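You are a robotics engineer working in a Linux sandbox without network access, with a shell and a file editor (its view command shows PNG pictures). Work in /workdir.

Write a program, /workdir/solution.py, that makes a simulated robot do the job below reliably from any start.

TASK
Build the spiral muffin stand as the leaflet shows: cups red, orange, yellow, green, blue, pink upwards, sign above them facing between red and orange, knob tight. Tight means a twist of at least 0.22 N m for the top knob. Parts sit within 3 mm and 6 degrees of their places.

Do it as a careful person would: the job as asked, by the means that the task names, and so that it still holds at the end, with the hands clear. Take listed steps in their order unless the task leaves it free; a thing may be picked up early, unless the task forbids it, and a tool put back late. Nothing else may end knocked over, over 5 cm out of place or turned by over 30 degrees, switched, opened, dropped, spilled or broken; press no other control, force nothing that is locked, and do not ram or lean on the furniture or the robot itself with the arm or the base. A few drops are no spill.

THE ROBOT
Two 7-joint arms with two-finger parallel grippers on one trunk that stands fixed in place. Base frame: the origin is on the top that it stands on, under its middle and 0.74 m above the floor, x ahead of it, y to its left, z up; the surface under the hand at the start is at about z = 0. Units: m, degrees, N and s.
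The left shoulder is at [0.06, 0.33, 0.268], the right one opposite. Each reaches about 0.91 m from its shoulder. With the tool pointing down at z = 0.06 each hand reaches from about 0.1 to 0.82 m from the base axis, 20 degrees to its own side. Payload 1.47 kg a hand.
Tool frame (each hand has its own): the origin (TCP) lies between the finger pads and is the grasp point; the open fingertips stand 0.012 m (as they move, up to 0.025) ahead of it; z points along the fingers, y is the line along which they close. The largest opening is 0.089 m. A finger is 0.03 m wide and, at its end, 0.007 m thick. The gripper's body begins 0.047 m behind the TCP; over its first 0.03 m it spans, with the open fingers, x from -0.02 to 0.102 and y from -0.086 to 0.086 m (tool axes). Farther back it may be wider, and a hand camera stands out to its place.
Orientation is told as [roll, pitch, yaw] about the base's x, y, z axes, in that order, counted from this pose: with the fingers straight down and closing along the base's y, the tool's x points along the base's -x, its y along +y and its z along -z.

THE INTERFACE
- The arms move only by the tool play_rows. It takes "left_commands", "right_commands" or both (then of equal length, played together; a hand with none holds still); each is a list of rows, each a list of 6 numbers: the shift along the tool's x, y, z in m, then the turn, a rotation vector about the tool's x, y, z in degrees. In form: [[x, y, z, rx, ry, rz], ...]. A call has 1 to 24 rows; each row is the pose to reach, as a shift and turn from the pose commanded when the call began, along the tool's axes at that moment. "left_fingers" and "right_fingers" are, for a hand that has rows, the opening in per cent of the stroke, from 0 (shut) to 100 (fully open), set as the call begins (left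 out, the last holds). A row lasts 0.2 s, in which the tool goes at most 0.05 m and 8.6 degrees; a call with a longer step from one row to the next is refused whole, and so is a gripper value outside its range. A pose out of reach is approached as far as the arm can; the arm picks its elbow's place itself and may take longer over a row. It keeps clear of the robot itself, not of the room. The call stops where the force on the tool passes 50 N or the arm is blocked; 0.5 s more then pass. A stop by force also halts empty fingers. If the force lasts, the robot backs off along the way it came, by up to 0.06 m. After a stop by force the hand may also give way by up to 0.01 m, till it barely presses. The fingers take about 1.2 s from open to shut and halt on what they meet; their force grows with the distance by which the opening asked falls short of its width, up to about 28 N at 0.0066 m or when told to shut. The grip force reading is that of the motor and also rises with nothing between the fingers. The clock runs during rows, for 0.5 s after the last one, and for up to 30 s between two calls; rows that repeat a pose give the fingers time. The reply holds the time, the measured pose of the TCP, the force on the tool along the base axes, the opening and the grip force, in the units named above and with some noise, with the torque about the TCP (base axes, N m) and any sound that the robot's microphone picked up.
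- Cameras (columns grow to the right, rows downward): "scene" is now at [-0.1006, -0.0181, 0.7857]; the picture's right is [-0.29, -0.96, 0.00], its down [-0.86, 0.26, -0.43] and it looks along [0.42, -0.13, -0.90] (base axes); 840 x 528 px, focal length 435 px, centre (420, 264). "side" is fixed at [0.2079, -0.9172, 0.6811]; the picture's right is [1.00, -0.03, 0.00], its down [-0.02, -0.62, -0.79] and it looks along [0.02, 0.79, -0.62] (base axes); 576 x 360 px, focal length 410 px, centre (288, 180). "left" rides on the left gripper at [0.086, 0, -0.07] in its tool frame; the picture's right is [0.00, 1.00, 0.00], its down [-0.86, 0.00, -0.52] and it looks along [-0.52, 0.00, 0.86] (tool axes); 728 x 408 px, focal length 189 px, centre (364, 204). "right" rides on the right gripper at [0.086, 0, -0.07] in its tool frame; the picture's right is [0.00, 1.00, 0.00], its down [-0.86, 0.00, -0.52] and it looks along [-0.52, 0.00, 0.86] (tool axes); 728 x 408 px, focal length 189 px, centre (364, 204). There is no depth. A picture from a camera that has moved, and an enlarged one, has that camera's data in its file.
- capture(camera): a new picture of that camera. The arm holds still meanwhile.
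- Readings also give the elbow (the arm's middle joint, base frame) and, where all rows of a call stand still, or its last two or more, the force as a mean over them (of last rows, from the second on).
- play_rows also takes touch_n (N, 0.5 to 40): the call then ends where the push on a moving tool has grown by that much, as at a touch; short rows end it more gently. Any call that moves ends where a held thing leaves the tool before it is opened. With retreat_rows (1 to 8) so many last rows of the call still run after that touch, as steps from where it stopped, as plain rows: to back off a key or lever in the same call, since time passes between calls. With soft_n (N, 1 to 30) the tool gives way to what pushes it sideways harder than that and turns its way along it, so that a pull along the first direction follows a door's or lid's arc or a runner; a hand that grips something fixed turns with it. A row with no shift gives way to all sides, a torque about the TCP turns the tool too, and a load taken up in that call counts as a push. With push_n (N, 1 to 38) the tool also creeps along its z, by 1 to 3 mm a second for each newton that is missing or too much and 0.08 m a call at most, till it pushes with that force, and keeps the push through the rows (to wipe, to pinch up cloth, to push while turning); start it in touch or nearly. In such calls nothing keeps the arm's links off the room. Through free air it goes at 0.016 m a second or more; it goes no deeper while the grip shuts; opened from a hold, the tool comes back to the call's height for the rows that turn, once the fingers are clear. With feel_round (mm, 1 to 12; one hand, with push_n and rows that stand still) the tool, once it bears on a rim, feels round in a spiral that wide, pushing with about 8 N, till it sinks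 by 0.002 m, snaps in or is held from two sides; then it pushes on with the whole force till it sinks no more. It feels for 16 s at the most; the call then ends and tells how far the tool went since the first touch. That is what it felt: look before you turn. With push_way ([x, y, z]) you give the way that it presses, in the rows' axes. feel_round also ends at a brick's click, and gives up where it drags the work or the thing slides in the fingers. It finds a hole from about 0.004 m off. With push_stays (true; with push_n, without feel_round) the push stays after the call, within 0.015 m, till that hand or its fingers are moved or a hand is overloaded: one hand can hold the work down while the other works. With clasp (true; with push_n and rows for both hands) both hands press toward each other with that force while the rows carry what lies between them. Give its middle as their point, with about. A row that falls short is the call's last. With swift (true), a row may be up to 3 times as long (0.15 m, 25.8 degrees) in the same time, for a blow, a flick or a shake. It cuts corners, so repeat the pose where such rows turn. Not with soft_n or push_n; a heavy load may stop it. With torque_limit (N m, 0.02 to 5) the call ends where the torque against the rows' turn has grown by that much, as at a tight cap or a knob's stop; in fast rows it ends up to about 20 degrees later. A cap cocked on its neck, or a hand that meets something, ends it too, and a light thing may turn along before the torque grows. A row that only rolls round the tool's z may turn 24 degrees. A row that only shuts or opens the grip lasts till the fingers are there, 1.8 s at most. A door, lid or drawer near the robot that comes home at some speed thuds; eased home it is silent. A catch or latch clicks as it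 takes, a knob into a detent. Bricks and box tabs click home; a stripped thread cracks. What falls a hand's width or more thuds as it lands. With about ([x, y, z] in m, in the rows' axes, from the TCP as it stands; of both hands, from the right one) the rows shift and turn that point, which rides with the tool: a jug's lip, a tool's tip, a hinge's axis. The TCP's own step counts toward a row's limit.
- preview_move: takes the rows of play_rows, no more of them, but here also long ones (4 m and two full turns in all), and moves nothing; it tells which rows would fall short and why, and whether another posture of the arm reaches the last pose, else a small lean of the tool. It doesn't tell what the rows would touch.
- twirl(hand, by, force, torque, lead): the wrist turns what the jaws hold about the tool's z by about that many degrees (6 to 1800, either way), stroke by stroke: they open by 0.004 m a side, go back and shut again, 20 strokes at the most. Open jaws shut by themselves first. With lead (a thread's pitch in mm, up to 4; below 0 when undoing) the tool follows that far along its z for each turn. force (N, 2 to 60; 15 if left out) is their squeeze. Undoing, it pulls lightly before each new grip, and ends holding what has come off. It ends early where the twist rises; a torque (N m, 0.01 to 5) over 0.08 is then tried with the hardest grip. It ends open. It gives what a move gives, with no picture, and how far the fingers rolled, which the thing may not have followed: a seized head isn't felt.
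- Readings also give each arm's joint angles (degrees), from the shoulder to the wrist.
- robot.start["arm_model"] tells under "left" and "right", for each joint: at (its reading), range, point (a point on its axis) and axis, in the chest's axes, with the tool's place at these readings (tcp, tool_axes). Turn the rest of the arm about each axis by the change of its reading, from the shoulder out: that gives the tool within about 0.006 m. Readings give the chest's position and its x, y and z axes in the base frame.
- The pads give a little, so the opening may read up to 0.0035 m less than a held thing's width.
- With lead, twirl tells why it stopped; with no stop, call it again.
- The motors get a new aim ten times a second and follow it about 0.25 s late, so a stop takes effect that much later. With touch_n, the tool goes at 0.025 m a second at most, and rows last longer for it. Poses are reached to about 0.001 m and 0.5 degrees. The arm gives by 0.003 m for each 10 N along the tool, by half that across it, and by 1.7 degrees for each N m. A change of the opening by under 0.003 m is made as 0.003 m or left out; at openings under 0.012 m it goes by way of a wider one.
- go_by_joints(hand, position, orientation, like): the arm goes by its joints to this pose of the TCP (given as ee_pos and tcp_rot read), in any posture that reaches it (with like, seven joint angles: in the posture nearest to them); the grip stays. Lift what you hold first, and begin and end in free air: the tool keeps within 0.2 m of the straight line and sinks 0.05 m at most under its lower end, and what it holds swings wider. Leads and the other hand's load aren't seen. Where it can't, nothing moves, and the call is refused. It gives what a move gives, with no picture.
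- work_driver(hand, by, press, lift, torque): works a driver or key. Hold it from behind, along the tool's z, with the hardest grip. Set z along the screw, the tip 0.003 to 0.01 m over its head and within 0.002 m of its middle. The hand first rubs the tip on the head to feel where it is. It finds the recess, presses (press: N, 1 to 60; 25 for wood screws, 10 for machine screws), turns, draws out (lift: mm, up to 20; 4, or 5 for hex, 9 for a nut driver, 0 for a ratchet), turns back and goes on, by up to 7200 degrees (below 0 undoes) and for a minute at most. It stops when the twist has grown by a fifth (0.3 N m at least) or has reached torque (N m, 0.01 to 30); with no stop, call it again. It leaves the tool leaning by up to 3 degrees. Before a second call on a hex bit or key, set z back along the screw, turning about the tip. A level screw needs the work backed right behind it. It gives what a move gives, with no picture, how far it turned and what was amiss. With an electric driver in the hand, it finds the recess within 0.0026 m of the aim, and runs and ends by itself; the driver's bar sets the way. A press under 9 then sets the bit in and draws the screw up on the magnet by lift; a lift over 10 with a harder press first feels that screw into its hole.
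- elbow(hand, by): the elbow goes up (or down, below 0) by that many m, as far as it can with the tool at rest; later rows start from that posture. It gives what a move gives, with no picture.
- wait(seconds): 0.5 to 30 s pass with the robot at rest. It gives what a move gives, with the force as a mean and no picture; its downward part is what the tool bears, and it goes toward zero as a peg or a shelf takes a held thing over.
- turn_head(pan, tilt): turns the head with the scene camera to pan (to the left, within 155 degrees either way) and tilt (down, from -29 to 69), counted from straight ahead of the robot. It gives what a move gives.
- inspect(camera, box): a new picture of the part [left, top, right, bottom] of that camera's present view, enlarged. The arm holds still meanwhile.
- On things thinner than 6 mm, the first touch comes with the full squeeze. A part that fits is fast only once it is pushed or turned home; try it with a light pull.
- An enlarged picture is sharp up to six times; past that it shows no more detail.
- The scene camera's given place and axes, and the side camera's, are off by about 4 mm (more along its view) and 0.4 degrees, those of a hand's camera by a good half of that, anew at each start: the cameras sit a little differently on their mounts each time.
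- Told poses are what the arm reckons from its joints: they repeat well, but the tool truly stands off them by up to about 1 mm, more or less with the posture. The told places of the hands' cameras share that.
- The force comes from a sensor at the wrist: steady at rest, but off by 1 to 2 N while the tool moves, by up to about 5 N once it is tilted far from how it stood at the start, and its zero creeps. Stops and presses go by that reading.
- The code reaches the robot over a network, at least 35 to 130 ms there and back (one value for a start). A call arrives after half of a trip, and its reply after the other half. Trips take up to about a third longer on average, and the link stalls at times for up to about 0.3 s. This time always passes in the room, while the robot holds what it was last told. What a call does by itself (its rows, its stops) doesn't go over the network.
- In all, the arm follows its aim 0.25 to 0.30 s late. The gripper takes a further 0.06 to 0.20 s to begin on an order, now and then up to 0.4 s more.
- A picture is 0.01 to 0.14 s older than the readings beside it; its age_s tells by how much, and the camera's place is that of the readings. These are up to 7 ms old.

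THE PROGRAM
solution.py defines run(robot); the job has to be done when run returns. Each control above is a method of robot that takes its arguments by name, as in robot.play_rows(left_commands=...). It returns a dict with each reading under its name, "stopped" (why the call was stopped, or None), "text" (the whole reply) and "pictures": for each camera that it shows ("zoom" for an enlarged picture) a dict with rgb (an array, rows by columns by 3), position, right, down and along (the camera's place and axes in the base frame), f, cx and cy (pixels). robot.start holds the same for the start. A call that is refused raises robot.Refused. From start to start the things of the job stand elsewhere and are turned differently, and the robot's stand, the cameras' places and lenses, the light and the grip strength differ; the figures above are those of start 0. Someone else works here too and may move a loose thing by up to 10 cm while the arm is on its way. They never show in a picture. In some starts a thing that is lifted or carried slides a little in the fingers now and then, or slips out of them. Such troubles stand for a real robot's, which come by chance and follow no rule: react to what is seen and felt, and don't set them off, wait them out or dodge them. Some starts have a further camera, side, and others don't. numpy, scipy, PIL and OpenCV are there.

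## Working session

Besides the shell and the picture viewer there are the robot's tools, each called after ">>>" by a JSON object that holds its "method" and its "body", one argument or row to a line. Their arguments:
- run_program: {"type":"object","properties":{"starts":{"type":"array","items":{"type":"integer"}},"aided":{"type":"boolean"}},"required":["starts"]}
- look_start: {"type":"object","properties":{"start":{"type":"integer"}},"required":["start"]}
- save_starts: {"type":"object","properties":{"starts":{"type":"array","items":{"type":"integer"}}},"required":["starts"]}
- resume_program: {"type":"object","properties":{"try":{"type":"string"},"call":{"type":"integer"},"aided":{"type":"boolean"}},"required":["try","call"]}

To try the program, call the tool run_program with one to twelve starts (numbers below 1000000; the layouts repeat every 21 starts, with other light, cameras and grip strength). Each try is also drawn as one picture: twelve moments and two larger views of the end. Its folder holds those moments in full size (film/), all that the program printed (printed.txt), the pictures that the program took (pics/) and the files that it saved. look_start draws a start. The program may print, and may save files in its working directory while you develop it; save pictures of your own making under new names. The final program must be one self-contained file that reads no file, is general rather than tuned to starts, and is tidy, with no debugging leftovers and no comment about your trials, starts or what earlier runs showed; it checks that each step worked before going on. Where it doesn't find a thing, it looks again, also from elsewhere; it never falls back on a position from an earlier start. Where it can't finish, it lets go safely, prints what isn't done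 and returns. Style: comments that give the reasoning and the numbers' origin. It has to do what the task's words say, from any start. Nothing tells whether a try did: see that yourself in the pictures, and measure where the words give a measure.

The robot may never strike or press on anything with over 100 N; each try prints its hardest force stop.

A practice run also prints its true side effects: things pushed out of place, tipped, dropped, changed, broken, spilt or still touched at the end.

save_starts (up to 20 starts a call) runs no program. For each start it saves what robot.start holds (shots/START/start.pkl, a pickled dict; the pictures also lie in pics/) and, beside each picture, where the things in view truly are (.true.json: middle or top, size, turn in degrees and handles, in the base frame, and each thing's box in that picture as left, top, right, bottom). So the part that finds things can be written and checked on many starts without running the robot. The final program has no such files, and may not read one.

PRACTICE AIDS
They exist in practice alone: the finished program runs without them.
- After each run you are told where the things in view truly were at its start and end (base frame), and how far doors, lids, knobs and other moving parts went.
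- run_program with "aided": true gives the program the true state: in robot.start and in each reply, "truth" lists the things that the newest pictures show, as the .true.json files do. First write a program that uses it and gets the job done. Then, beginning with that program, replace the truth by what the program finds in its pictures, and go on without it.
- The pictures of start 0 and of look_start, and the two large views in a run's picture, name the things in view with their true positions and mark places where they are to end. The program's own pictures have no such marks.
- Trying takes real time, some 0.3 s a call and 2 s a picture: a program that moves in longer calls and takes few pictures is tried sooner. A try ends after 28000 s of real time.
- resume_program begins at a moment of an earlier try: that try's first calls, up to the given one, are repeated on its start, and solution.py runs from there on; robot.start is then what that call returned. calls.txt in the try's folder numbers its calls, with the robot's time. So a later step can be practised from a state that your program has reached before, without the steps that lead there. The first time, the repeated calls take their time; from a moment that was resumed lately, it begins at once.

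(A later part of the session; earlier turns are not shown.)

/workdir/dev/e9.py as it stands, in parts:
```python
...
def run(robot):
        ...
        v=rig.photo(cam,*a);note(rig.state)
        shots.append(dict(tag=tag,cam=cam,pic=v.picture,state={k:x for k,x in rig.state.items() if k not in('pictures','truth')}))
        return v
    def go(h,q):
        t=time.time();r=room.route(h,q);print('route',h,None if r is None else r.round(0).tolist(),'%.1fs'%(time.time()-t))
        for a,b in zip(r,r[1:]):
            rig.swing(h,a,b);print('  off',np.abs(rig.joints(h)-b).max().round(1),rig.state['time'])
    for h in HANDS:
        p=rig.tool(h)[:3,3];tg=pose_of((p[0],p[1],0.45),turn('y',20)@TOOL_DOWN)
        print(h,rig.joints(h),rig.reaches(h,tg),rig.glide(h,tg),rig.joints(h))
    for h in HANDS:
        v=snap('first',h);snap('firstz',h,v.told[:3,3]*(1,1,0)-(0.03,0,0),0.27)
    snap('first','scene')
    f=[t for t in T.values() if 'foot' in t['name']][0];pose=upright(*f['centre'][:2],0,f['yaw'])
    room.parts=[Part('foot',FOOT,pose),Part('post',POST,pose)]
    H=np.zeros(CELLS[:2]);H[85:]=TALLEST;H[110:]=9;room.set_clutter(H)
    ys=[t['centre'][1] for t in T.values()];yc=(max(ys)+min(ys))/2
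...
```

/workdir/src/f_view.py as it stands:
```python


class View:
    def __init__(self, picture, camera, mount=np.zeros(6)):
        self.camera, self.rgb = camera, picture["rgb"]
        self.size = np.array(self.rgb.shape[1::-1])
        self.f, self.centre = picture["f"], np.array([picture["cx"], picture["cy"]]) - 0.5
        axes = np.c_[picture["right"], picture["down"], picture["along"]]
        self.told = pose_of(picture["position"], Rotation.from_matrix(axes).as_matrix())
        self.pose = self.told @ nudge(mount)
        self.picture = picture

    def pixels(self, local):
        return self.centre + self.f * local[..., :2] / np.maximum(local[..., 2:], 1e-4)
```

View /tmp/a.png

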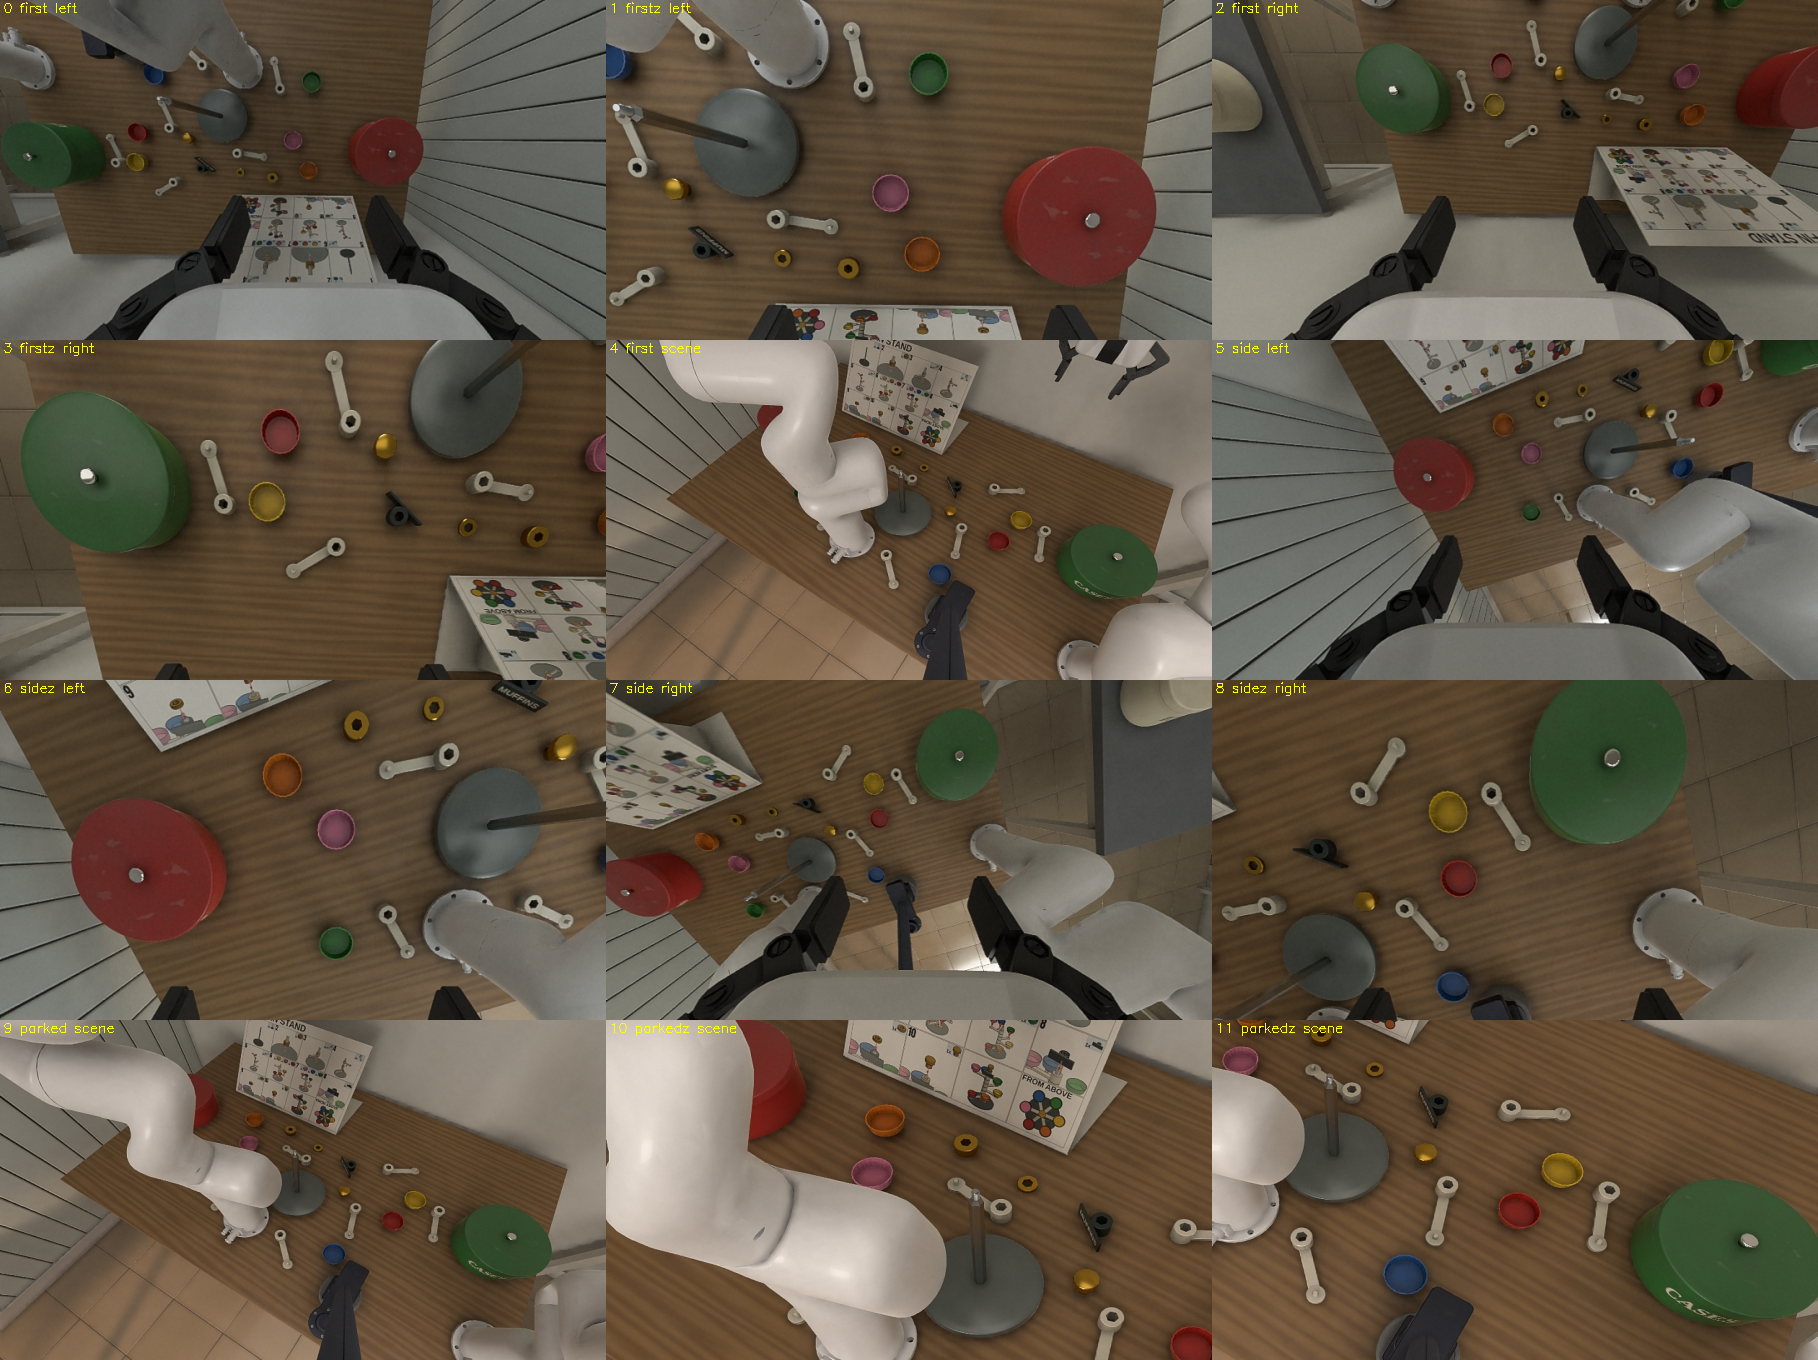

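View /workdir/runs/012_start22/film.png

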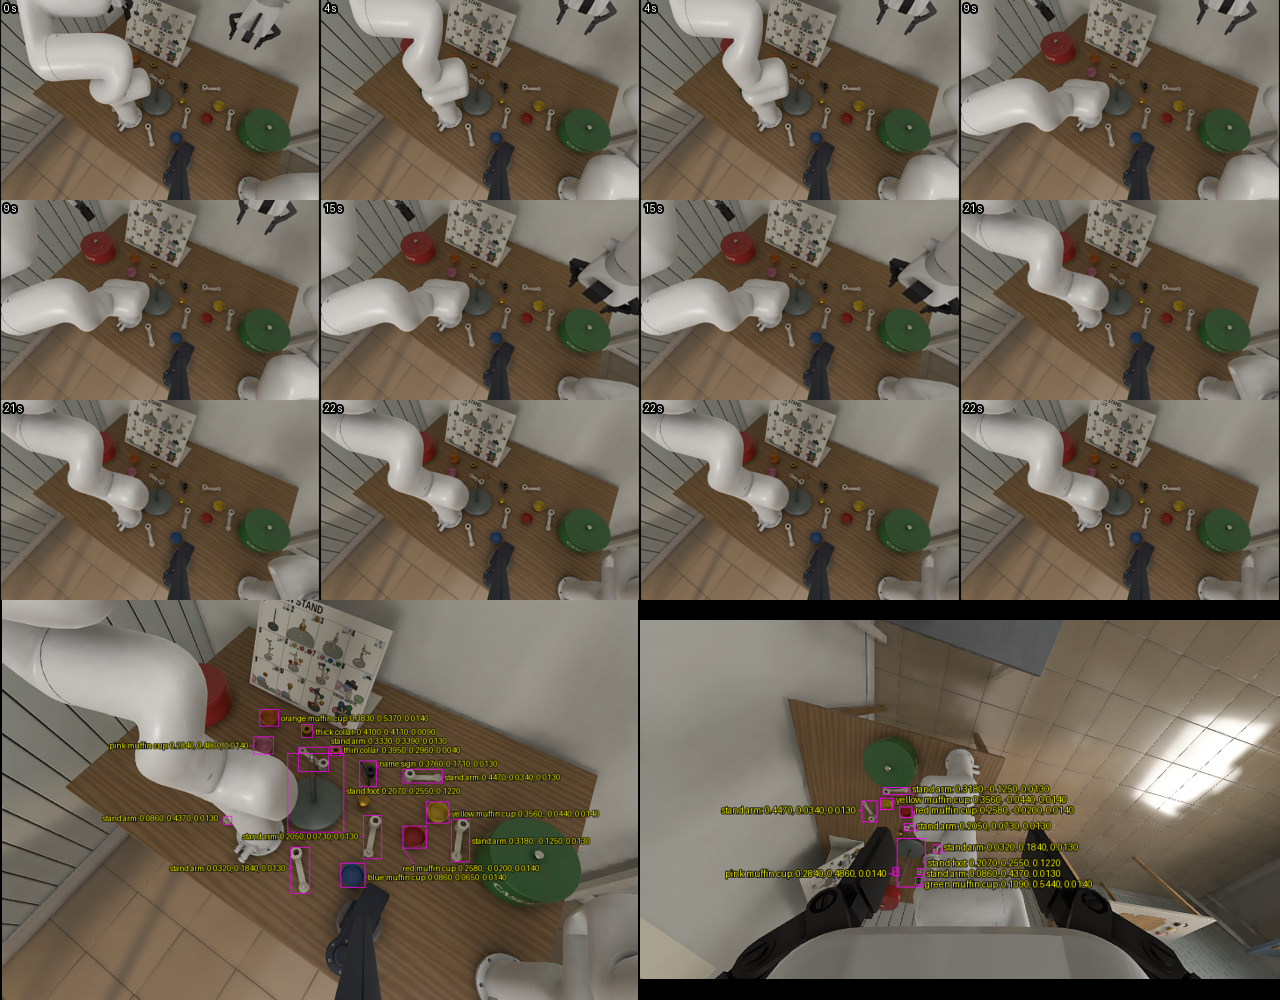

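```bash
cd /workdir; sed -i 's/tg=pose_of((p\[0\],p\[1\],0.45)/tg=pose_of((min(p[0],0.36),p[1],0.42)/' dev/e9.py; sed -i '1a LOG=open("log.txt","w")\ndef print(*a): LOG.write(" ".join(map(str,a))+"\\n");LOG.flush()' dev/e9.py; cat src/a_base.py src/b_shape.py src/c_parts.py src/d_arm.py src/e_room.py src/f_view.py src/g_rig.py dev/e9.py > solution.py
```

```text
(no output)
```

>>> {"method": "run_program", "body": {
  "starts": [105,107,108,109,111,112,113,114,115,119,121,124],
  "aided": true
}}

```text
start 105: the program ran to its end; ended at 22 s after 23 calls; force stops 0; side effects: none; picture: runs/013_start105/film.png
truly, at the start (base frame, m): stand foot middle [0.276, -0.091, 0.122], turned -3.0 degrees; thick collar middle [0.065, -0.074, 0.009], turned -3.0 degrees; stand arm middle [0.418, 0.253, 0.013], turned 44.0 degrees; red muffin cup middle [0.216, -0.301, 0.014], turned -96.0 degrees; stand arm middle [0.141, 0.1, 0.013], turned 32.0 degrees; orange muffin cup middle [0.439, 0.074, 0.014], turned -65.0 degrees; stand arm middle [0.319, 0.068, 0.013], turned 173.0 degrees; yellow muffin cup middle [0.492, -0.334, 0.014], turned -85.0 degrees; stand arm middle [0.12, -0.455, 0.013], turned -148.0 degrees; green muffin cup middle [0.138, 0.212, 0.014], turned -113.0 degrees; stand arm middle [0.471, -0.162, 0.013], turned 110.0 degrees; blue muffin cup middle [0.238, -0.415, 0.014], turned -82.0 degrees; stand arm middle [0.309, -0.276, 0.013], turned -111.0 degrees; pink muffin cup middle [0.257, 0.162, 0.014], turned -94.0 degrees; name sign middle [0.386, -0.287, 0.013], turned -104.0 degrees; thin collar middle [0.25, 0.259, 0.004], turned 16.0 degrees
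truly, at the end (base frame, m): stand foot middle [0.276, -0.091, 0.122], turned -3.0 degrees; thick collar middle [0.065, -0.074, 0.009], turned -3.0 degrees; stand arm middle [0.418, 0.253, 0.013], turned 44.0 degrees; red muffin cup middle [0.216, -0.301, 0.014], turned -96.0 degrees; stand arm middle [0.141, 0.1, 0.013], turned 32.0 degrees; orange muffin cup middle [0.439, 0.074, 0.014], turned -65.0 degrees; stand arm middle [0.319, 0.068, 0.013], turned 173.0 degrees; yellow muffin cup middle [0.492, -0.334, 0.014], turned -85.0 degrees; stand arm middle [0.12, -0.455, 0.013], turned -148.0 degrees; green muffin cup middle [0.138, 0.212, 0.014], turned -113.0 degrees; stand arm middle [0.471, -0.162, 0.013], turned 110.0 degrees; blue muffin cup middle [0.238, -0.415, 0.014], turned -82.0 degrees; stand arm middle [0.309, -0.276, 0.013], turned -111.0 degrees; pink muffin cup middle [0.257, 0.162, 0.014], turned -94.0 degrees; name sign middle [0.386, -0.287, 0.013], turned -104.0 degrees; thin collar middle [0.25, 0.259, 0.004], turned 16.0 degrees

start 107: the program ran to its end; ended at 23 s after 23 calls; force stops 0; side effects: none; picture: runs/013_start107/film.png
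truly, at the start (base frame, m): stand foot middle [0.267, -0.195, 0.122], turned -94.0 degrees; thick collar middle [0.521, -0.289, 0.009], turned 164.0 degrees; stand arm middle [0.076, 0.095, 0.013], turned 159.0 degrees; red muffin cup middle [0.311, -0.532, 0.014], turned -86.0 degrees; stand arm middle [0.286, -0.024, 0.013], turned -106.0 degrees; orange muffin cup middle [0.456, 0.045, 0.014], turned -70.0 degrees; stand arm middle [0.24, 0.185, 0.013], turned -178.0 degrees; yellow muffin cup middle [0.519, -0.416, 0.014], turned -37.0 degrees; stand arm middle [0.208, -0.383, 0.013], turned -160.0 degrees; green muffin cup middle [0.203, 0.041, 0.014], turned -106.0 degrees; stand arm middle [0.083, -0.197, 0.013], turned 134.0 degrees; blue muffin cup middle [0.086, -0.468, 0.014], turned -110.0 degrees; stand arm middle [0.459, -0.15, 0.013], turned 117.0 degrees; pink muffin cup middle [0.358, 0.128, 0.014], turned -104.0 degrees; name sign middle [0.339, -0.37, 0.013], turned -64.0 degrees; thin collar middle [0.353, -0.046, 0.004], turned 100.0 degrees
truly, at the end (base frame, m): stand foot middle [0.267, -0.195, 0.122], turned -94.0 degrees; thick collar middle [0.521, -0.289, 0.009], turned 164.0 degrees; stand arm middle [0.076, 0.095, 0.013], turned 159.0 degrees; red muffin cup middle [0.311, -0.532, 0.014], turned -86.0 degrees; stand arm middle [0.286, -0.024, 0.013], turned -106.0 degrees; orange muffin cup middle [0.456, 0.045, 0.014], turned -70.0 degrees; stand arm middle [0.24, 0.185, 0.013], turned -178.0 degrees; yellow muffin cup middle [0.519, -0.416, 0.014], turned -37.0 degrees; stand arm middle [0.208, -0.383, 0.013], turned -160.0 degrees; green muffin cup middle [0.203, 0.041, 0.014], turned -106.0 degrees; stand arm middle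 [0.083, -0.197, 0.013], turned 134.0 degrees; blue muffin cup middle [0.086, -0.468, 0.014], turned -110.0 degrees; stand arm middle [0.459, -0.15, 0.013], turned 117.0 degrees; pink muffin cup middle [0.358, 0.128, 0.014], turned -104.0 degrees; name sign middle [0.339, -0.37, 0.013], turned -64.0 degrees; thin collar middle [0.353, -0.046, 0.004], turned 100.0 degrees

start 108: the program ran to its end; ended at 21 s after 23 calls; force stops 0; side effects: none; picture: runs/013_start108/film.png
truly, at the start (base frame, m): stand foot middle [0.325, 0.221, 0.122], turned 5.0 degrees; thick collar middle [0.463, -0.052, 0.009], turned 99.0 degrees; stand arm middle [0.15, 0.287, 0.013], turned 89.0 degrees; red muffin cup middle [0.304, -0.202, 0.014], turned -104.0 degrees; stand arm middle [0.154, 0.051, 0.013], turned 3.0 degrees; orange muffin cup middle [0.402, 0.361, 0.014], turned -75.0 degrees; stand arm middle [0.46, 0.119, 0.013], turned -75.0 degrees; yellow muffin cup middle [0.419, -0.217, 0.014], turned -96.0 degrees; stand arm middle [0.283, -0.08, 0.013], turned -33.0 degrees; green muffin cup middle [0.154, 0.429, 0.014], turned -89.0 degrees; stand arm middle [0.192, -0.269, 0.013], turned -166.0 degrees; blue muffin cup middle [0.13, -0.094, 0.014], turned -121.0 degrees; stand arm middle [0.292, 0.056, 0.013], turned -43.0 degrees; pink muffin cup middle [0.241, 0.376, 0.014], turned -59.0 degrees; name sign middle [0.376, -0.076, 0.013], turned 100.0 degrees; thin collar middle [0.144, 0.194, 0.004], turned -45.0 degrees
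truly, at the end (base frame, m): stand foot middle [0.325, 0.221, 0.122], turned 5.0 degrees; thick collar middle [0.463, -0.052, 0.009], turned 99.0 degrees; stand arm middle [0.15, 0.287, 0.013], turned 89.0 degrees; red muffin cup middle [0.304, -0.202, 0.014], turned -104.0 degrees; stand arm middle [0.154, 0.051, 0.013], turned 3.0 degrees; orange muffin cup middle [0.402, 0.361, 0.014], turned -75.0 degrees; stand arm middle [0.46, 0.119, 0.013], turned -75.0 degrees; yellow muffin cup middle [0.419, -0.217, 0.014], turned -96.0 degrees; stand arm middle [0.283, -0.08, 0.013], turned -33.0 degrees; green muffin cup middle [0.154, 0.429, 0.014], turned -89.0 degrees; stand arm middle [0.192, -0.269, 0.013], turned -166.0 degrees; blue muffin cup middle [0.13, -0.094, 0.014], turned -121.0 degrees; stand arm middle [0.292, 0.056, 0.013], turned -43.0 degrees; pink muffin cup middle [0.241, 0.376, 0.014], turned -59.0 degrees; name sign middle [0.376, -0.076, 0.013], turned 100.0 degrees; thin collar middle [0.144, 0.194, 0.004], turned -45.0 degrees

start 109: the program ran to its end; ended at 21 s after 22 calls; force stops 0; side effects: none; picture: runs/013_start109/film.png
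truly, at the start (base frame, m): stand foot middle [0.287, 0.136, 0.122], turned -88.0 degrees; thick collar middle [0.192, 0.287, 0.009], turned -58.0 degrees; stand arm middle [0.127, -0.001, 0.013], turned 110.0 degrees; red muffin cup middle [0.303, -0.206, 0.014], turned -101.0 degrees; stand arm middle [0.457, 0.252, 0.013], turned 98.0 degrees; orange muffin cup middle [0.452, 0.419, 0.014], turned 89.0 degrees; stand arm middle [0.45, 0.109, 0.013], turned -20.0 degrees; yellow muffin cup middle [0.527, -0.187, 0.014], turned 62.0 degrees; stand arm middle [0.225, -0.079, 0.013], turned -50.0 degrees; green muffin cup middle [0.281, 0.281, 0.014], turned -54.0 degrees; stand arm middle [0.145, -0.205, 0.013], turned -108.0 degrees; blue muffin cup middle [0.223, -0.193, 0.014], turned -90.0 degrees; stand arm middle [0.091, 0.175, 0.013], turned 24.0 degrees; pink muffin cup middle [0.368, 0.414, 0.014], turned -72.0 degrees; name sign middle [0.506, -0.068, 0.013], turned -134.0 degrees; thin collar middle [0.435, 0.025, 0.004], turned -117.0 degrees
truly, at the end (base frame, m): stand foot middle [0.287, 0.136, 0.122], turned -88.0 degrees; thick collar middle [0.192, 0.287, 0.009], turned -58.0 degrees; stand arm middle [0.127, -0.001, 0.013], turned 110.0 degrees; red muffin cup middle [0.303, -0.206, 0.014], turned -101.0 degrees; stand arm middle [0.457, 0.252, 0.013], turned 98.0 degrees; orange muffin cup middle [0.452, 0.419, 0.014], turned 89.0 degrees; stand arm middle [0.45, 0.109, 0.013], turned -20.0 degrees; yellow muffin cup middle [0.527, -0.187, 0.014], turned 62.0 degrees; stand arm middle [0.225, -0.079, 0.013], turned -50.0 degrees; green muffin cup middle [0.281, 0.281, 0.014], turned -54.0 degrees; stand arm middle [0.145, -0.205,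 0.013], turned -108.0 degrees; blue muffin cup middle [0.223, -0.193, 0.014], turned -90.0 degrees; stand arm middle [0.091, 0.175, 0.013], turned 24.0 degrees; pink muffin cup middle [0.368, 0.414, 0.014], turned -72.0 degrees; name sign middle [0.506, -0.068, 0.013], turned -134.0 degrees; thin collar middle [0.435, 0.025, 0.004], turned -117.0 degrees

start 111: the program ran to its end; ended at 23 s after 23 calls; force stops 0; side effects: none; picture: runs/013_start111/film.png
truly, at the start (base frame, m): stand foot middle [0.229, 0.098, 0.122], turned 175.0 degrees; thick collar middle [0.052, 0.217, 0.009], turned 4.0 degrees; stand arm middle [0.254, 0.242, 0.013], turned 175.0 degrees; red muffin cup middle [0.309, -0.19, 0.014], turned -101.0 degrees; stand arm middle [0.488, 0.256, 0.013], turned -49.0 degrees; orange muffin cup middle [0.439, 0.41, 0.014], turned 70.0 degrees; stand arm middle [0.395, 0.238, 0.013], turned 90.0 degrees; yellow muffin cup middle [0.417, -0.26, 0.014], turned 61.0 degrees; stand arm middle [0.144, -0.07, 0.013], turned 140.0 degrees; green muffin cup middle [0.18, 0.391, 0.014], turned -60.0 degrees; stand arm middle [0.111, -0.198, 0.013], turned -149.0 degrees; blue muffin cup middle [0.222, -0.182, 0.014], turned -104.0 degrees; stand arm middle [0.292, -0.056, 0.013], turned 148.0 degrees; pink muffin cup middle [0.328, 0.423, 0.014], turned 99.0 degrees; name sign middle [0.427, -0.127, 0.013], turned -101.0 degrees; thin collar middle [0.427, 0.041, 0.004], turned 104.0 degrees
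truly, at the end (base frame, m): stand foot middle [0.229, 0.098, 0.122], turned 175.0 degrees; thick collar middle [0.052, 0.217, 0.009], turned 4.0 degrees; stand arm middle [0.254, 0.242, 0.013], turned 175.0 degrees; red muffin cup middle [0.309, -0.19, 0.014], turned -101.0 degrees; stand arm middle [0.488, 0.256, 0.013], turned -49.0 degrees; orange muffin cup middle [0.439, 0.41, 0.014], turned 70.0 degrees; stand arm middle [0.395, 0.238, 0.013], turned 90.0 degrees; yellow muffin cup middle [0.417, -0.26, 0.014], turned 61.0 degrees; stand arm middle [0.144, -0.07, 0.013], turned 140.0 degrees; green muffin cup middle [0.18, 0.391, 0.014], turned -60.0 degrees; stand arm middle [0.111, -0.198, 0.013], turned -149.0 degrees; blue muffin cup middle [0.222, -0.182, 0.014], turned -104.0 degrees; stand arm middle [0.292, -0.056, 0.013], turned 148.0 degrees; pink muffin cup middle [0.328, 0.423, 0.014], turned 99.0 degrees; name sign middle [0.427, -0.127, 0.013], turned -101.0 degrees; thin collar middle [0.427, 0.041, 0.004], turned 104.0 degrees

start 112: the program ran to its end; ended at 25 s after 25 calls; force stops 0; side effects: none; picture: runs/013_start112/film.png
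truly, at the start (base frame, m): stand foot middle [0.29, 0.2, 0.122], turned -90.0 degrees; thick collar middle [0.482, 0.161, 0.009], turned -81.0 degrees; stand arm middle [0.134, 0.427, 0.013], turned 175.0 degrees; red muffin cup middle [0.307, -0.145, 0.014], turned -90.0 degrees; stand arm middle [0.178, 0.334, 0.013], turned -164.0 degrees; orange muffin cup middle [0.43, 0.486, 0.014], turned -52.0 degrees; stand arm middle [0.443, 0.254, 0.013], turned -58.0 degrees; yellow muffin cup middle [0.413, -0.021, 0.014], turned -108.0 degrees; stand arm middle [0.113, 0.207, 0.013], turned 78.0 degrees; green muffin cup middle [0.154, 0.501, 0.014], turned -101.0 degrees; stand arm middle [0.176, 0.022, 0.013], turned -55.0 degrees; blue muffin cup middle [0.091, -0.085, 0.014], turned -99.0 degrees; stand arm middle [0.286, 0.03, 0.013], turned -80.0 degrees; pink muffin cup middle [0.332, 0.461, 0.014], turned -76.0 degrees; name sign middle [0.533, 0.083, 0.013], turned 40.0 degrees; thin collar middle [0.339, 0.585, 0.004], turned 25.0 degrees
truly, at the end (base frame, m): stand foot middle [0.29, 0.2, 0.122], turned -90.0 degrees; thick collar middle [0.482, 0.161, 0.009], turned -81.0 degrees; stand arm middle [0.134, 0.427, 0.013], turned 175.0 degrees; red muffin cup middle [0.307, -0.145, 0.014], turned -90.0 degrees; stand arm middle [0.178, 0.334, 0.013], turned -164.0 degrees; orange muffin cup middle [0.43, 0.486, 0.014], turned -52.0 degrees; stand arm middle [0.443, 0.254, 0.013], turned -58.0 degrees; yellow muffin cup middle [0.413, -0.021, 0.014], turned -108.0 degrees; stand arm middle [0.113, 0.207, 0.013], turned 78.0 degrees; green muffin cup middle [0.154, 0.501, 0.014], turned -101.0 degrees; stand arm middle [0.176, 0.022, 0.013], turned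 -55.0 degrees; blue muffin cup middle [0.091, -0.085, 0.014], turned -99.0 degrees; stand arm middle [0.286, 0.03, 0.013], turned -80.0 degrees; pink muffin cup middle [0.332, 0.461, 0.014], turned -76.0 degrees; name sign middle [0.533, 0.083, 0.013], turned 40.0 degrees; thin collar middle [0.339, 0.585, 0.004], turned 25.0 degrees

start 113: the program ran to its end; ended at 22 s after 24 calls; force stops 0; side effects: none; picture: runs/013_start113/film.png
truly, at the start (base frame, m): stand foot middle [0.29, -0.1, 0.122], turned -90.0 degrees; thick collar middle [0.409, 0.077, 0.009], turned 101.0 degrees; stand arm middle [0.269, 0.088, 0.013], turned 117.0 degrees; red muffin cup middle [0.312, -0.403, 0.014], turned 0.0 degrees; stand arm middle [0.446, -0.038, 0.013], turned -104.0 degrees; orange muffin cup middle [0.443, 0.22, 0.014], turned -17.0 degrees; stand arm middle [0.05, 0.116, 0.013], turned -147.0 degrees; yellow muffin cup middle [0.41, -0.419, 0.014], turned -99.0 degrees; green muffin cup middle [0.182, 0.209, 0.014], turned -71.0 degrees; stand arm middle [0.201, -0.277, 0.013], turned -95.0 degrees; blue muffin cup middle [0.223, -0.411, 0.014], turned -98.0 degrees; stand arm middle [0.288, -0.277, 0.013], turned -72.0 degrees; pink muffin cup middle [0.325, 0.205, 0.014], turned -97.0 degrees; name sign middle [0.448, -0.296, 0.013], turned -91.0 degrees; thin collar middle [0.168, -0.158, 0.004], turned 62.0 degrees; top knob middle [0.46, -0.137, 0.017], turned -46.0 degrees
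truly, at the end (base frame, m): stand foot middle [0.29, -0.1, 0.122], turned -90.0 degrees; thick collar middle [0.409, 0.077, 0.009], turned 101.0 degrees; stand arm middle [0.269, 0.088, 0.013], turned 117.0 degrees; red muffin cup middle [0.312, -0.403, 0.014], turned 0.0 degrees; stand arm middle [0.446, -0.038, 0.013], turned -104.0 degrees; orange muffin cup middle [0.443, 0.22, 0.014], turned -17.0 degrees; stand arm middle [0.05, 0.116, 0.013], turned -147.0 degrees; yellow muffin cup middle [0.41, -0.419, 0.014], turned -99.0 degrees; stand arm middle [0.087, -0.496, 0.013], turned -30.0 degrees; green muffin cup middle [0.182, 0.209, 0.014], turned -71.0 degrees; stand arm middle [0.201, -0.277, 0.013], turned -95.0 degrees; blue muffin cup middle [0.223, -0.411, 0.014], turned -98.0 degrees; stand arm middle [0.288, -0.277, 0.013], turned -72.0 degrees; pink muffin cup middle [0.325, 0.205, 0.014], turned -97.0 degrees; name sign middle [0.448, -0.296, 0.013], turned -91.0 degrees; thin collar middle [0.168, -0.158, 0.004], turned 62.0 degrees

start 114: the program ran to its end; ended at 23 s after 23 calls; force stops 0; side effects: none; picture: runs/013_start114/film.png
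truly, at the start (base frame, m): stand foot middle [0.285, -0.198, 0.122], turned -92.0 degrees; thick collar middle [0.32, 0.169, 0.009], turned 0.0 degrees; stand arm middle [0.207, -0.025, 0.013], turned 87.0 degrees; red muffin cup middle [0.308, -0.545, 0.014], turned -58.0 degrees; stand arm middle [0.08, 0.184, 0.013], turned -174.0 degrees; orange muffin cup middle [0.459, 0.05, 0.014], turned 62.0 degrees; stand arm middle [0.347, -0.042, 0.013], turned -138.0 degrees; yellow muffin cup middle [0.277, -0.4, 0.014], turned -98.0 degrees; stand arm middle [0.108, -0.066, 0.013], turned 107.0 degrees; green muffin cup middle [0.205, 0.087, 0.014], turned -66.0 degrees; stand arm middle [0.132, -0.191, 0.013], turned 135.0 degrees; blue muffin cup middle [0.129, -0.481, 0.014], turned -79.0 degrees; stand arm middle [0.158, -0.402, 0.013], turned 170.0 degrees; pink muffin cup middle [0.337, 0.06, 0.014], turned -90.0 degrees; name sign middle [0.461, -0.394, 0.013], turned -49.0 degrees; thin collar middle [0.462, -0.071, 0.004], turned -22.0 degrees
truly, at the end (base frame, m): stand foot middle [0.285, -0.198, 0.122], turned -92.0 degrees; thick collar middle [0.32, 0.169, 0.009], turned 0.0 degrees; stand arm middle [0.207, -0.025, 0.013], turned 87.0 degrees; red muffin cup middle [0.308, -0.545, 0.014], turned -58.0 degrees; stand arm middle [0.08, 0.184, 0.013], turned -174.0 degrees; orange muffin cup middle [0.459, 0.05, 0.014], turned 62.0 degrees; stand arm middle [0.347, -0.042, 0.013], turned -138.0 degrees; yellow muffin cup middle [0.277, -0.4, 0.014], turned -98.0 degrees; stand arm middle [0.108, -0.066, 0.013], turned 107.0 degrees; green muffin cup middle [0.205, 0.087, 0.014], turned -66.0 degrees; stand arm middle [0.132, -0.191, 0.013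], turned 135.0 degrees; blue muffin cup middle [0.129, -0.481, 0.014], turned -79.0 degrees; stand arm middle [0.158, -0.402, 0.013], turned 170.0 degrees; pink muffin cup middle [0.337, 0.06, 0.014], turned -90.0 degrees; name sign middle [0.461, -0.394, 0.013], turned -49.0 degrees; thin collar middle [0.462, -0.071, 0.004], turned -22.0 degrees

start 115: the program ran to its end; ended at 24 s after 25 calls; force stops 0; side effects: none; picture: runs/013_start115/film.png
truly, at the start (base frame, m): stand foot middle [0.259, 0.234, 0.122], turned -88.0 degrees; thick collar middle [0.298, 0.375, 0.009], turned -120.0 degrees; stand arm middle [0.15, 0.447, 0.013], turned -107.0 degrees; red muffin cup middle [0.308, -0.094, 0.014], turned -108.0 degrees; stand arm middle [0.429, 0.156, 0.013], turned 93.0 degrees; orange muffin cup middle [0.396, 0.436, 0.014], turned 105.0 degrees; stand arm middle [0.183, 0.565, 0.013], turned 166.0 degrees; yellow muffin cup middle [0.414, -0.12, 0.014], turned -71.0 degrees; stand arm middle [0.126, 0.058, 0.013], turned 18.0 degrees; green muffin cup middle [0.225, 0.492, 0.014], turned -90.0 degrees; stand arm middle [0.259, 0.031, 0.013], turned -110.0 degrees; blue muffin cup middle [0.173, -0.122, 0.014], turned -98.0 degrees; stand arm middle [0.609, 0.116, 0.013], turned -58.0 degrees; pink muffin cup middle [0.305, 0.506, 0.014], turned -88.0 degrees; name sign middle [0.445, -0.005, 0.013], turned -89.0 degrees; thin collar middle [0.379, 0.303, 0.004], turned -153.0 degrees
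truly, at the end (base frame, m): stand foot middle [0.259, 0.234, 0.122], turned -88.0 degrees; thick collar middle [0.298, 0.375, 0.009], turned -120.0 degrees; stand arm middle [0.15, 0.447, 0.013], turned -107.0 degrees; red muffin cup middle [0.308, -0.094, 0.014], turned -108.0 degrees; stand arm middle [0.429, 0.156, 0.013], turned 93.0 degrees; orange muffin cup middle [0.396, 0.436, 0.014], turned 105.0 degrees; stand arm middle [0.183, 0.565, 0.013], turned 166.0 degrees; yellow muffin cup middle [0.414, -0.12, 0.014], turned -71.0 degrees; stand arm middle [0.126, 0.058, 0.013], turned 18.0 degrees; green muffin cup middle [0.225, 0.492, 0.014], turned -90.0 degrees; stand arm middle [0.259, 0.031, 0.013], turned -110.0 degrees; blue muffin cup middle [0.173, -0.122, 0.014], turned -98.0 degrees; stand arm middle [0.609, 0.116, 0.013], turned -58.0 degrees; pink muffin cup middle [0.305, 0.506, 0.014], turned -88.0 degrees; name sign middle [0.445, -0.005, 0.013], turned -89.0 degrees; thin collar middle [0.379, 0.303, 0.004], turned -153.0 degrees

start 119: the program ran to its end; ended at 23 s after 23 calls; force stops 0; side effects: none; picture: runs/013_start119/film.png
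truly, at the start (base frame, m): stand foot middle [0.289, -0.201, 0.122], turned -90.0 degrees; thick collar middle [0.431, 0.153, 0.009], turned 94.0 degrees; stand arm middle [0.116, -0.036, 0.013], turned 14.0 degrees; red muffin cup middle [0.321, -0.505, 0.014], turned -81.0 degrees; stand arm middle [0.168, -0.173, 0.013], turned 90.0 degrees; orange muffin cup middle [0.411, 0.068, 0.014], turned -117.0 degrees; stand arm middle [0.279, -0.033, 0.013], turned 68.0 degrees; yellow muffin cup middle [0.401, -0.509, 0.014], turned -92.0 degrees; stand arm middle [0.202, -0.398, 0.013], turned 150.0 degrees; green muffin cup middle [0.213, 0.134, 0.014], turned 71.0 degrees; stand arm middle [0.495, -0.482, 0.013], turned -52.0 degrees; blue muffin cup middle [0.083, -0.447, 0.014], turned -60.0 degrees; stand arm middle [0.323, -0.37, 0.013], turned -94.0 degrees; pink muffin cup middle [0.317, 0.134, 0.014], turned -109.0 degrees; name sign middle [0.467, -0.289, 0.013], turned -94.0 degrees; thin collar middle [0.467, -0.031, 0.004], turned -77.0 degrees
truly, at the end (base frame, m): stand foot middle [0.289, -0.201, 0.122], turned -90.0 degrees; thick collar middle [0.431, 0.153, 0.009], turned 94.0 degrees; stand arm middle [0.116, -0.036, 0.013], turned 14.0 degrees; red muffin cup middle [0.321, -0.505, 0.014], turned -81.0 degrees; stand arm middle [0.168, -0.173, 0.013], turned 90.0 degrees; orange muffin cup middle [0.411, 0.068, 0.014], turned -117.0 degrees; stand arm middle [0.279, -0.033, 0.013], turned 68.0 degrees; yellow muffin cup middle [0.401, -0.509, 0.014], turned -92.0 degrees; stand arm middle [0.202, -0.398, 0.013], turned 150.0 degrees; green muffin cup middle [0.213, 0.134, 0.014], turned 71.0 degrees; stand arm middle [0.495, -0.482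, 0.013], turned -52.0 degrees; blue muffin cup middle [0.083, -0.447, 0.014], turned -60.0 degrees; stand arm middle [0.323, -0.37, 0.013], turned -94.0 degrees; pink muffin cup middle [0.317, 0.134, 0.014], turned -109.0 degrees; name sign middle [0.467, -0.289, 0.013], turned -94.0 degrees; thin collar middle [0.467, -0.031, 0.004], turned -77.0 degrees

start 121: the program ran to its end; ended at 21 s after 23 calls; force stops 0; side effects: none; picture: runs/013_start121/film.png
truly, at the start (base frame, m): stand foot middle [0.24, -0.221, 0.122], turned 87.0 degrees; thick collar middle [0.21, 0.032, 0.009], turned 96.0 degrees; stand arm middle [0.162, -0.064, 0.013], turned -132.0 degrees; red muffin cup middle [0.312, -0.506, 0.014], turned -77.0 degrees; stand arm middle [0.287, -0.051, 0.013], turned 63.0 degrees; orange muffin cup middle [0.472, 0.059, 0.014], turned 6.0 degrees; stand arm middle [0.383, -0.079, 0.013], turned 85.0 degrees; yellow muffin cup middle [0.472, -0.355, 0.014], turned -53.0 degrees; stand arm middle [0.494, -0.259, 0.013], turned -24.0 degrees; green muffin cup middle [0.12, 0.075, 0.014], turned 107.0 degrees; stand arm middle [0.111, -0.465, 0.013], turned -176.0 degrees; blue muffin cup middle [0.227, -0.521, 0.014], turned -102.0 degrees; stand arm middle [0.254, -0.384, 0.013], turned -156.0 degrees; pink muffin cup middle [0.282, 0.159, 0.014], turned 69.0 degrees; name sign middle [0.364, -0.395, 0.013], turned -71.0 degrees; thin collar middle [0.455, -0.106, 0.004], turned -23.0 degrees
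truly, at the end (base frame, m): stand foot middle [0.24, -0.221, 0.122], turned 87.0 degrees; thick collar middle [0.21, 0.032, 0.009], turned 96.0 degrees; stand arm middle [0.162, -0.064, 0.013], turned -132.0 degrees; red muffin cup middle [0.312, -0.506, 0.014], turned -77.0 degrees; stand arm middle [0.287, -0.051, 0.013], turned 63.0 degrees; orange muffin cup middle [0.472, 0.059, 0.014], turned 6.0 degrees; stand arm middle [0.383, -0.079, 0.013], turned 85.0 degrees; yellow muffin cup middle [0.472, -0.355, 0.014], turned -53.0 degrees; stand arm middle [0.494, -0.259, 0.013], turned -24.0 degrees; green muffin cup middle [0.12, 0.075, 0.014], turned 107.0 degrees; stand arm middle [0.111, -0.465, 0.013], turned -176.0 degrees; blue muffin cup middle [0.227, -0.521, 0.014], turned -102.0 degrees; stand arm middle [0.254, -0.384, 0.013], turned -156.0 degrees; pink muffin cup middle [0.282, 0.159, 0.014], turned 69.0 degrees; name sign middle [0.364, -0.395, 0.013], turned -71.0 degrees; thin collar middle [0.455, -0.106, 0.004], turned -23.0 degrees

start 124: the program ran to its end; ended at 20 s after 23 calls; force stops 0; side effects: none; picture: runs/013_start124/film.png
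truly, at the start (base frame, m): stand foot middle [0.268, -0.116, 0.122], turned -81.0 degrees; thick collar middle [0.39, 0.262, 0.009], turned 81.0 degrees; stand arm middle [0.196, 0.086, 0.013], turned -84.0 degrees; red muffin cup middle [0.3, -0.389, 0.014], turned -82.0 degrees; stand arm middle [0.079, 0.027, 0.013], turned -93.0 degrees; orange muffin cup middle [0.403, 0.052, 0.014], turned -71.0 degrees; stand arm middle [0.289, 0.067, 0.013], turned 60.0 degrees; yellow muffin cup middle [0.386, -0.43, 0.014], turned -103.0 degrees; stand arm middle [0.265, -0.276, 0.013], turned -38.0 degrees; green muffin cup middle [0.214, 0.197, 0.014], turned -83.0 degrees; stand arm middle [0.095, -0.164, 0.013], turned 143.0 degrees; blue muffin cup middle [0.184, -0.382, 0.014], turned -80.0 degrees; stand arm middle [0.483, -0.38, 0.013], turned -115.0 degrees; pink muffin cup middle [0.394, 0.144, 0.014], turned -104.0 degrees; name sign middle [0.36, -0.276, 0.013], turned -102.0 degrees; thin collar middle [0.417, -0.035, 0.004], turned 78.0 degrees
truly, at the end (base frame, m): stand foot middle [0.268, -0.116, 0.122], turned -81.0 degrees; thick collar middle [0.39, 0.262, 0.009], turned 81.0 degrees; stand arm middle [0.196, 0.086, 0.013], turned -84.0 degrees; red muffin cup middle [0.3, -0.389, 0.014], turned -82.0 degrees; stand arm middle [0.079, 0.027, 0.013], turned -93.0 degrees; orange muffin cup middle [0.403, 0.052, 0.014], turned -71.0 degrees; stand arm middle [0.289, 0.067, 0.013], turned 60.0 degrees; yellow muffin cup middle [0.386, -0.43, 0.014], turned -103.0 degrees; stand arm middle [0.265, -0.276, 0.013], turned -38.0 degrees; green muffin cup middle [0.214, 0.197, 0.014], turned -83.0 degrees; stand arm middle [0.095, -0.164, 0.013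], turned 143.0 degrees; blue muffin cup middle [0.184, -0.382, 0.014], turned -80.0 degrees; stand arm middle [0.483, -0.38, 0.013], turned -115.0 degrees; pink muffin cup middle [0.394, 0.144, 0.014], turned -104.0 degrees; name sign middle [0.36, -0.276, 0.013], turned -102.0 degrees; thin collar middle [0.417, -0.035, 0.004], turned 78.0 degrees
```

```bash
cd /workdir; cat runs/013_*/log.txt | grep -v "^route\|off [0-2]\.\|^left \[0\|^right \[0" | cut -c1-170 | head -30; python - <<'E'
import pickle,cv2,numpy as np,glob
ims=[]
for d in sorted(glob.glob('runs/013_*')):
    S=pickle.load(open(d+'/shots.pkl','rb'))['shots']
    row=[cv2.resize(s['pic']['rgb'][...,::-1],(364,204),interpolation=cv2.INTER_AREA) for s in S if s['tag'] in('firstz','sidez','parked')]
    while len(row)<5: row.append(row[0]*0)
    ims.append(np.hstack(row))
cv2.imwrite('/tmp/a.png',np.vstack(ims[:10]))
E
```

```text
left [  48.5  -15.9  -10.3  117.6   -2.8   77.9 -140.8] True None [  46.5   -1.2  -15.    85.4   10.7  112.6 -145.8]
right [  78.1  -35.3  -48.8  130.6  -26.7   75.9 -137.9] True None [  86.1  -23.2  -52.8   95.5   -6.9  114.8 -143.9]
left [  16.9   10.6   20.9   94.8   -3.9   75.4 -141.5] True None [  17.2    7.8   23.5   75.7   10.7  112.  -136.2]
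right [-60.5 -28.6  27.5 120.   12.8  85.9 143.2] True None [-62.3 -12.4  35.9  94.1  -2.1 113.5 151.3]
left [-48.4 -34.   20.7 130.4  11.5  82.  147.4] True None [-50.6 -13.3  28.9  95.8  -1.5 114.3 156.2]
right [  30.3    9.6   10.8   86.7   -1.8   84.  -138.8] True None [  29.6   11.5   13.2   70.6   11.8  112.5 -133.9]
  off 3.1 17.6
left [  60.6  -33.3  -46.7  128.   -24.1   77.4 -155.3] True None [  64.   -22.8  -46.    97.4   -9.7  117.5 -159.9]
right [  27.9    2.7    7.6   92.6   -0.4   84.7 -144.4] True None [  27.5    4.2    8.7   79.2   11.9  112.5 -140.5]
left [-31.4 -22.8  15.  120.4   5.8  81.8 161.6] True None [-32.1 -13.3  17.   96.7  -1.7 115.  163.3]
right [  30.4    1.9    4.5  107.7   -0.2   70.4 -145. ] True None [  29.8    3.2    5.6   80.6   12.   112.3 -141.5]
left [-39.3 -37.1  21.9 129.5  12.9  85.6 157.4] True None [-42.3 -16.   28.5  97.7   2.7 115.7 164.7]
right [  36.1   11.3    6.    93.    -1.4   75.6 -137.6] True None [  34.7   14.1    9.    67.    12.6  112.9 -132.6]
left [-36.2  54.5 112.8 107.4 -49.1  97.3 -98.6] True None [ -21.3   47.8  108.    75.2  -28.7  118.8 -101.3]
right [-58.3 -32.7  40.  133.5  21.2  73.6 150.7] True None [-62.6 -19.2  42.   97.    5.2 116.  157.2]
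left [  41.    18.1    5.6   86.2   -1.8   75.9 -133.2] True None [  39.3   24.7   10.4   52.2   12.1  116.  -126.5]
right [-59.4 -28.5  30.7 130.5  14.6  74.9 144.2] True None [-62.2 -13.   36.3  94.5  -1.4 113.8 152.1]
left [-35.6 -16.7   9.6 121.    2.9  75.4 153. ] True None [-35.7  -8.2  11.8  92.5  -7.  113.6 154. ]
right [  45.8    5.6    4.1   93.7   -0.3   80.8 -130.1] True None [  41.2   20.2    4.7   58.3   13.8  114.8 -129.7]
  off 3.3 23.8
left [  41.    19.7    6.7   87.7   -2.4   72.7 -131.9] True None [  39.8   28.    12.1   47.1   11.   117.8 -124.8]
right [-53.1 -31.2  23.4 129.4  12.   79.9 145.2] True None [-55.1 -12.5  31.   94.9  -2.2 113.7 153.6]
left [  30.8    8.8    9.7   91.    -1.5   80.3 -139.2] True None [  30.3   11.3   12.1   70.8   11.8  112.8 -134.2]
right [-54.4 -37.1  19.3 125.5  11.5  90.  141.2] True None [-56.9 -18.5  29.3  99.8  -1.3 113.9 149.5]
left [  32.5  -10.1    6.8  111.2    1.2   78.8 -141. ] True None [  30.8    2.9    4.3   80.9   12.   112.3 -141.9]
right [  70.9  -47.   -39.8  127.5  -28.    91.8 -139.6] True None [  80.5  -27.6  -52.    96.9  -11.3  117.6 -148.6]
```

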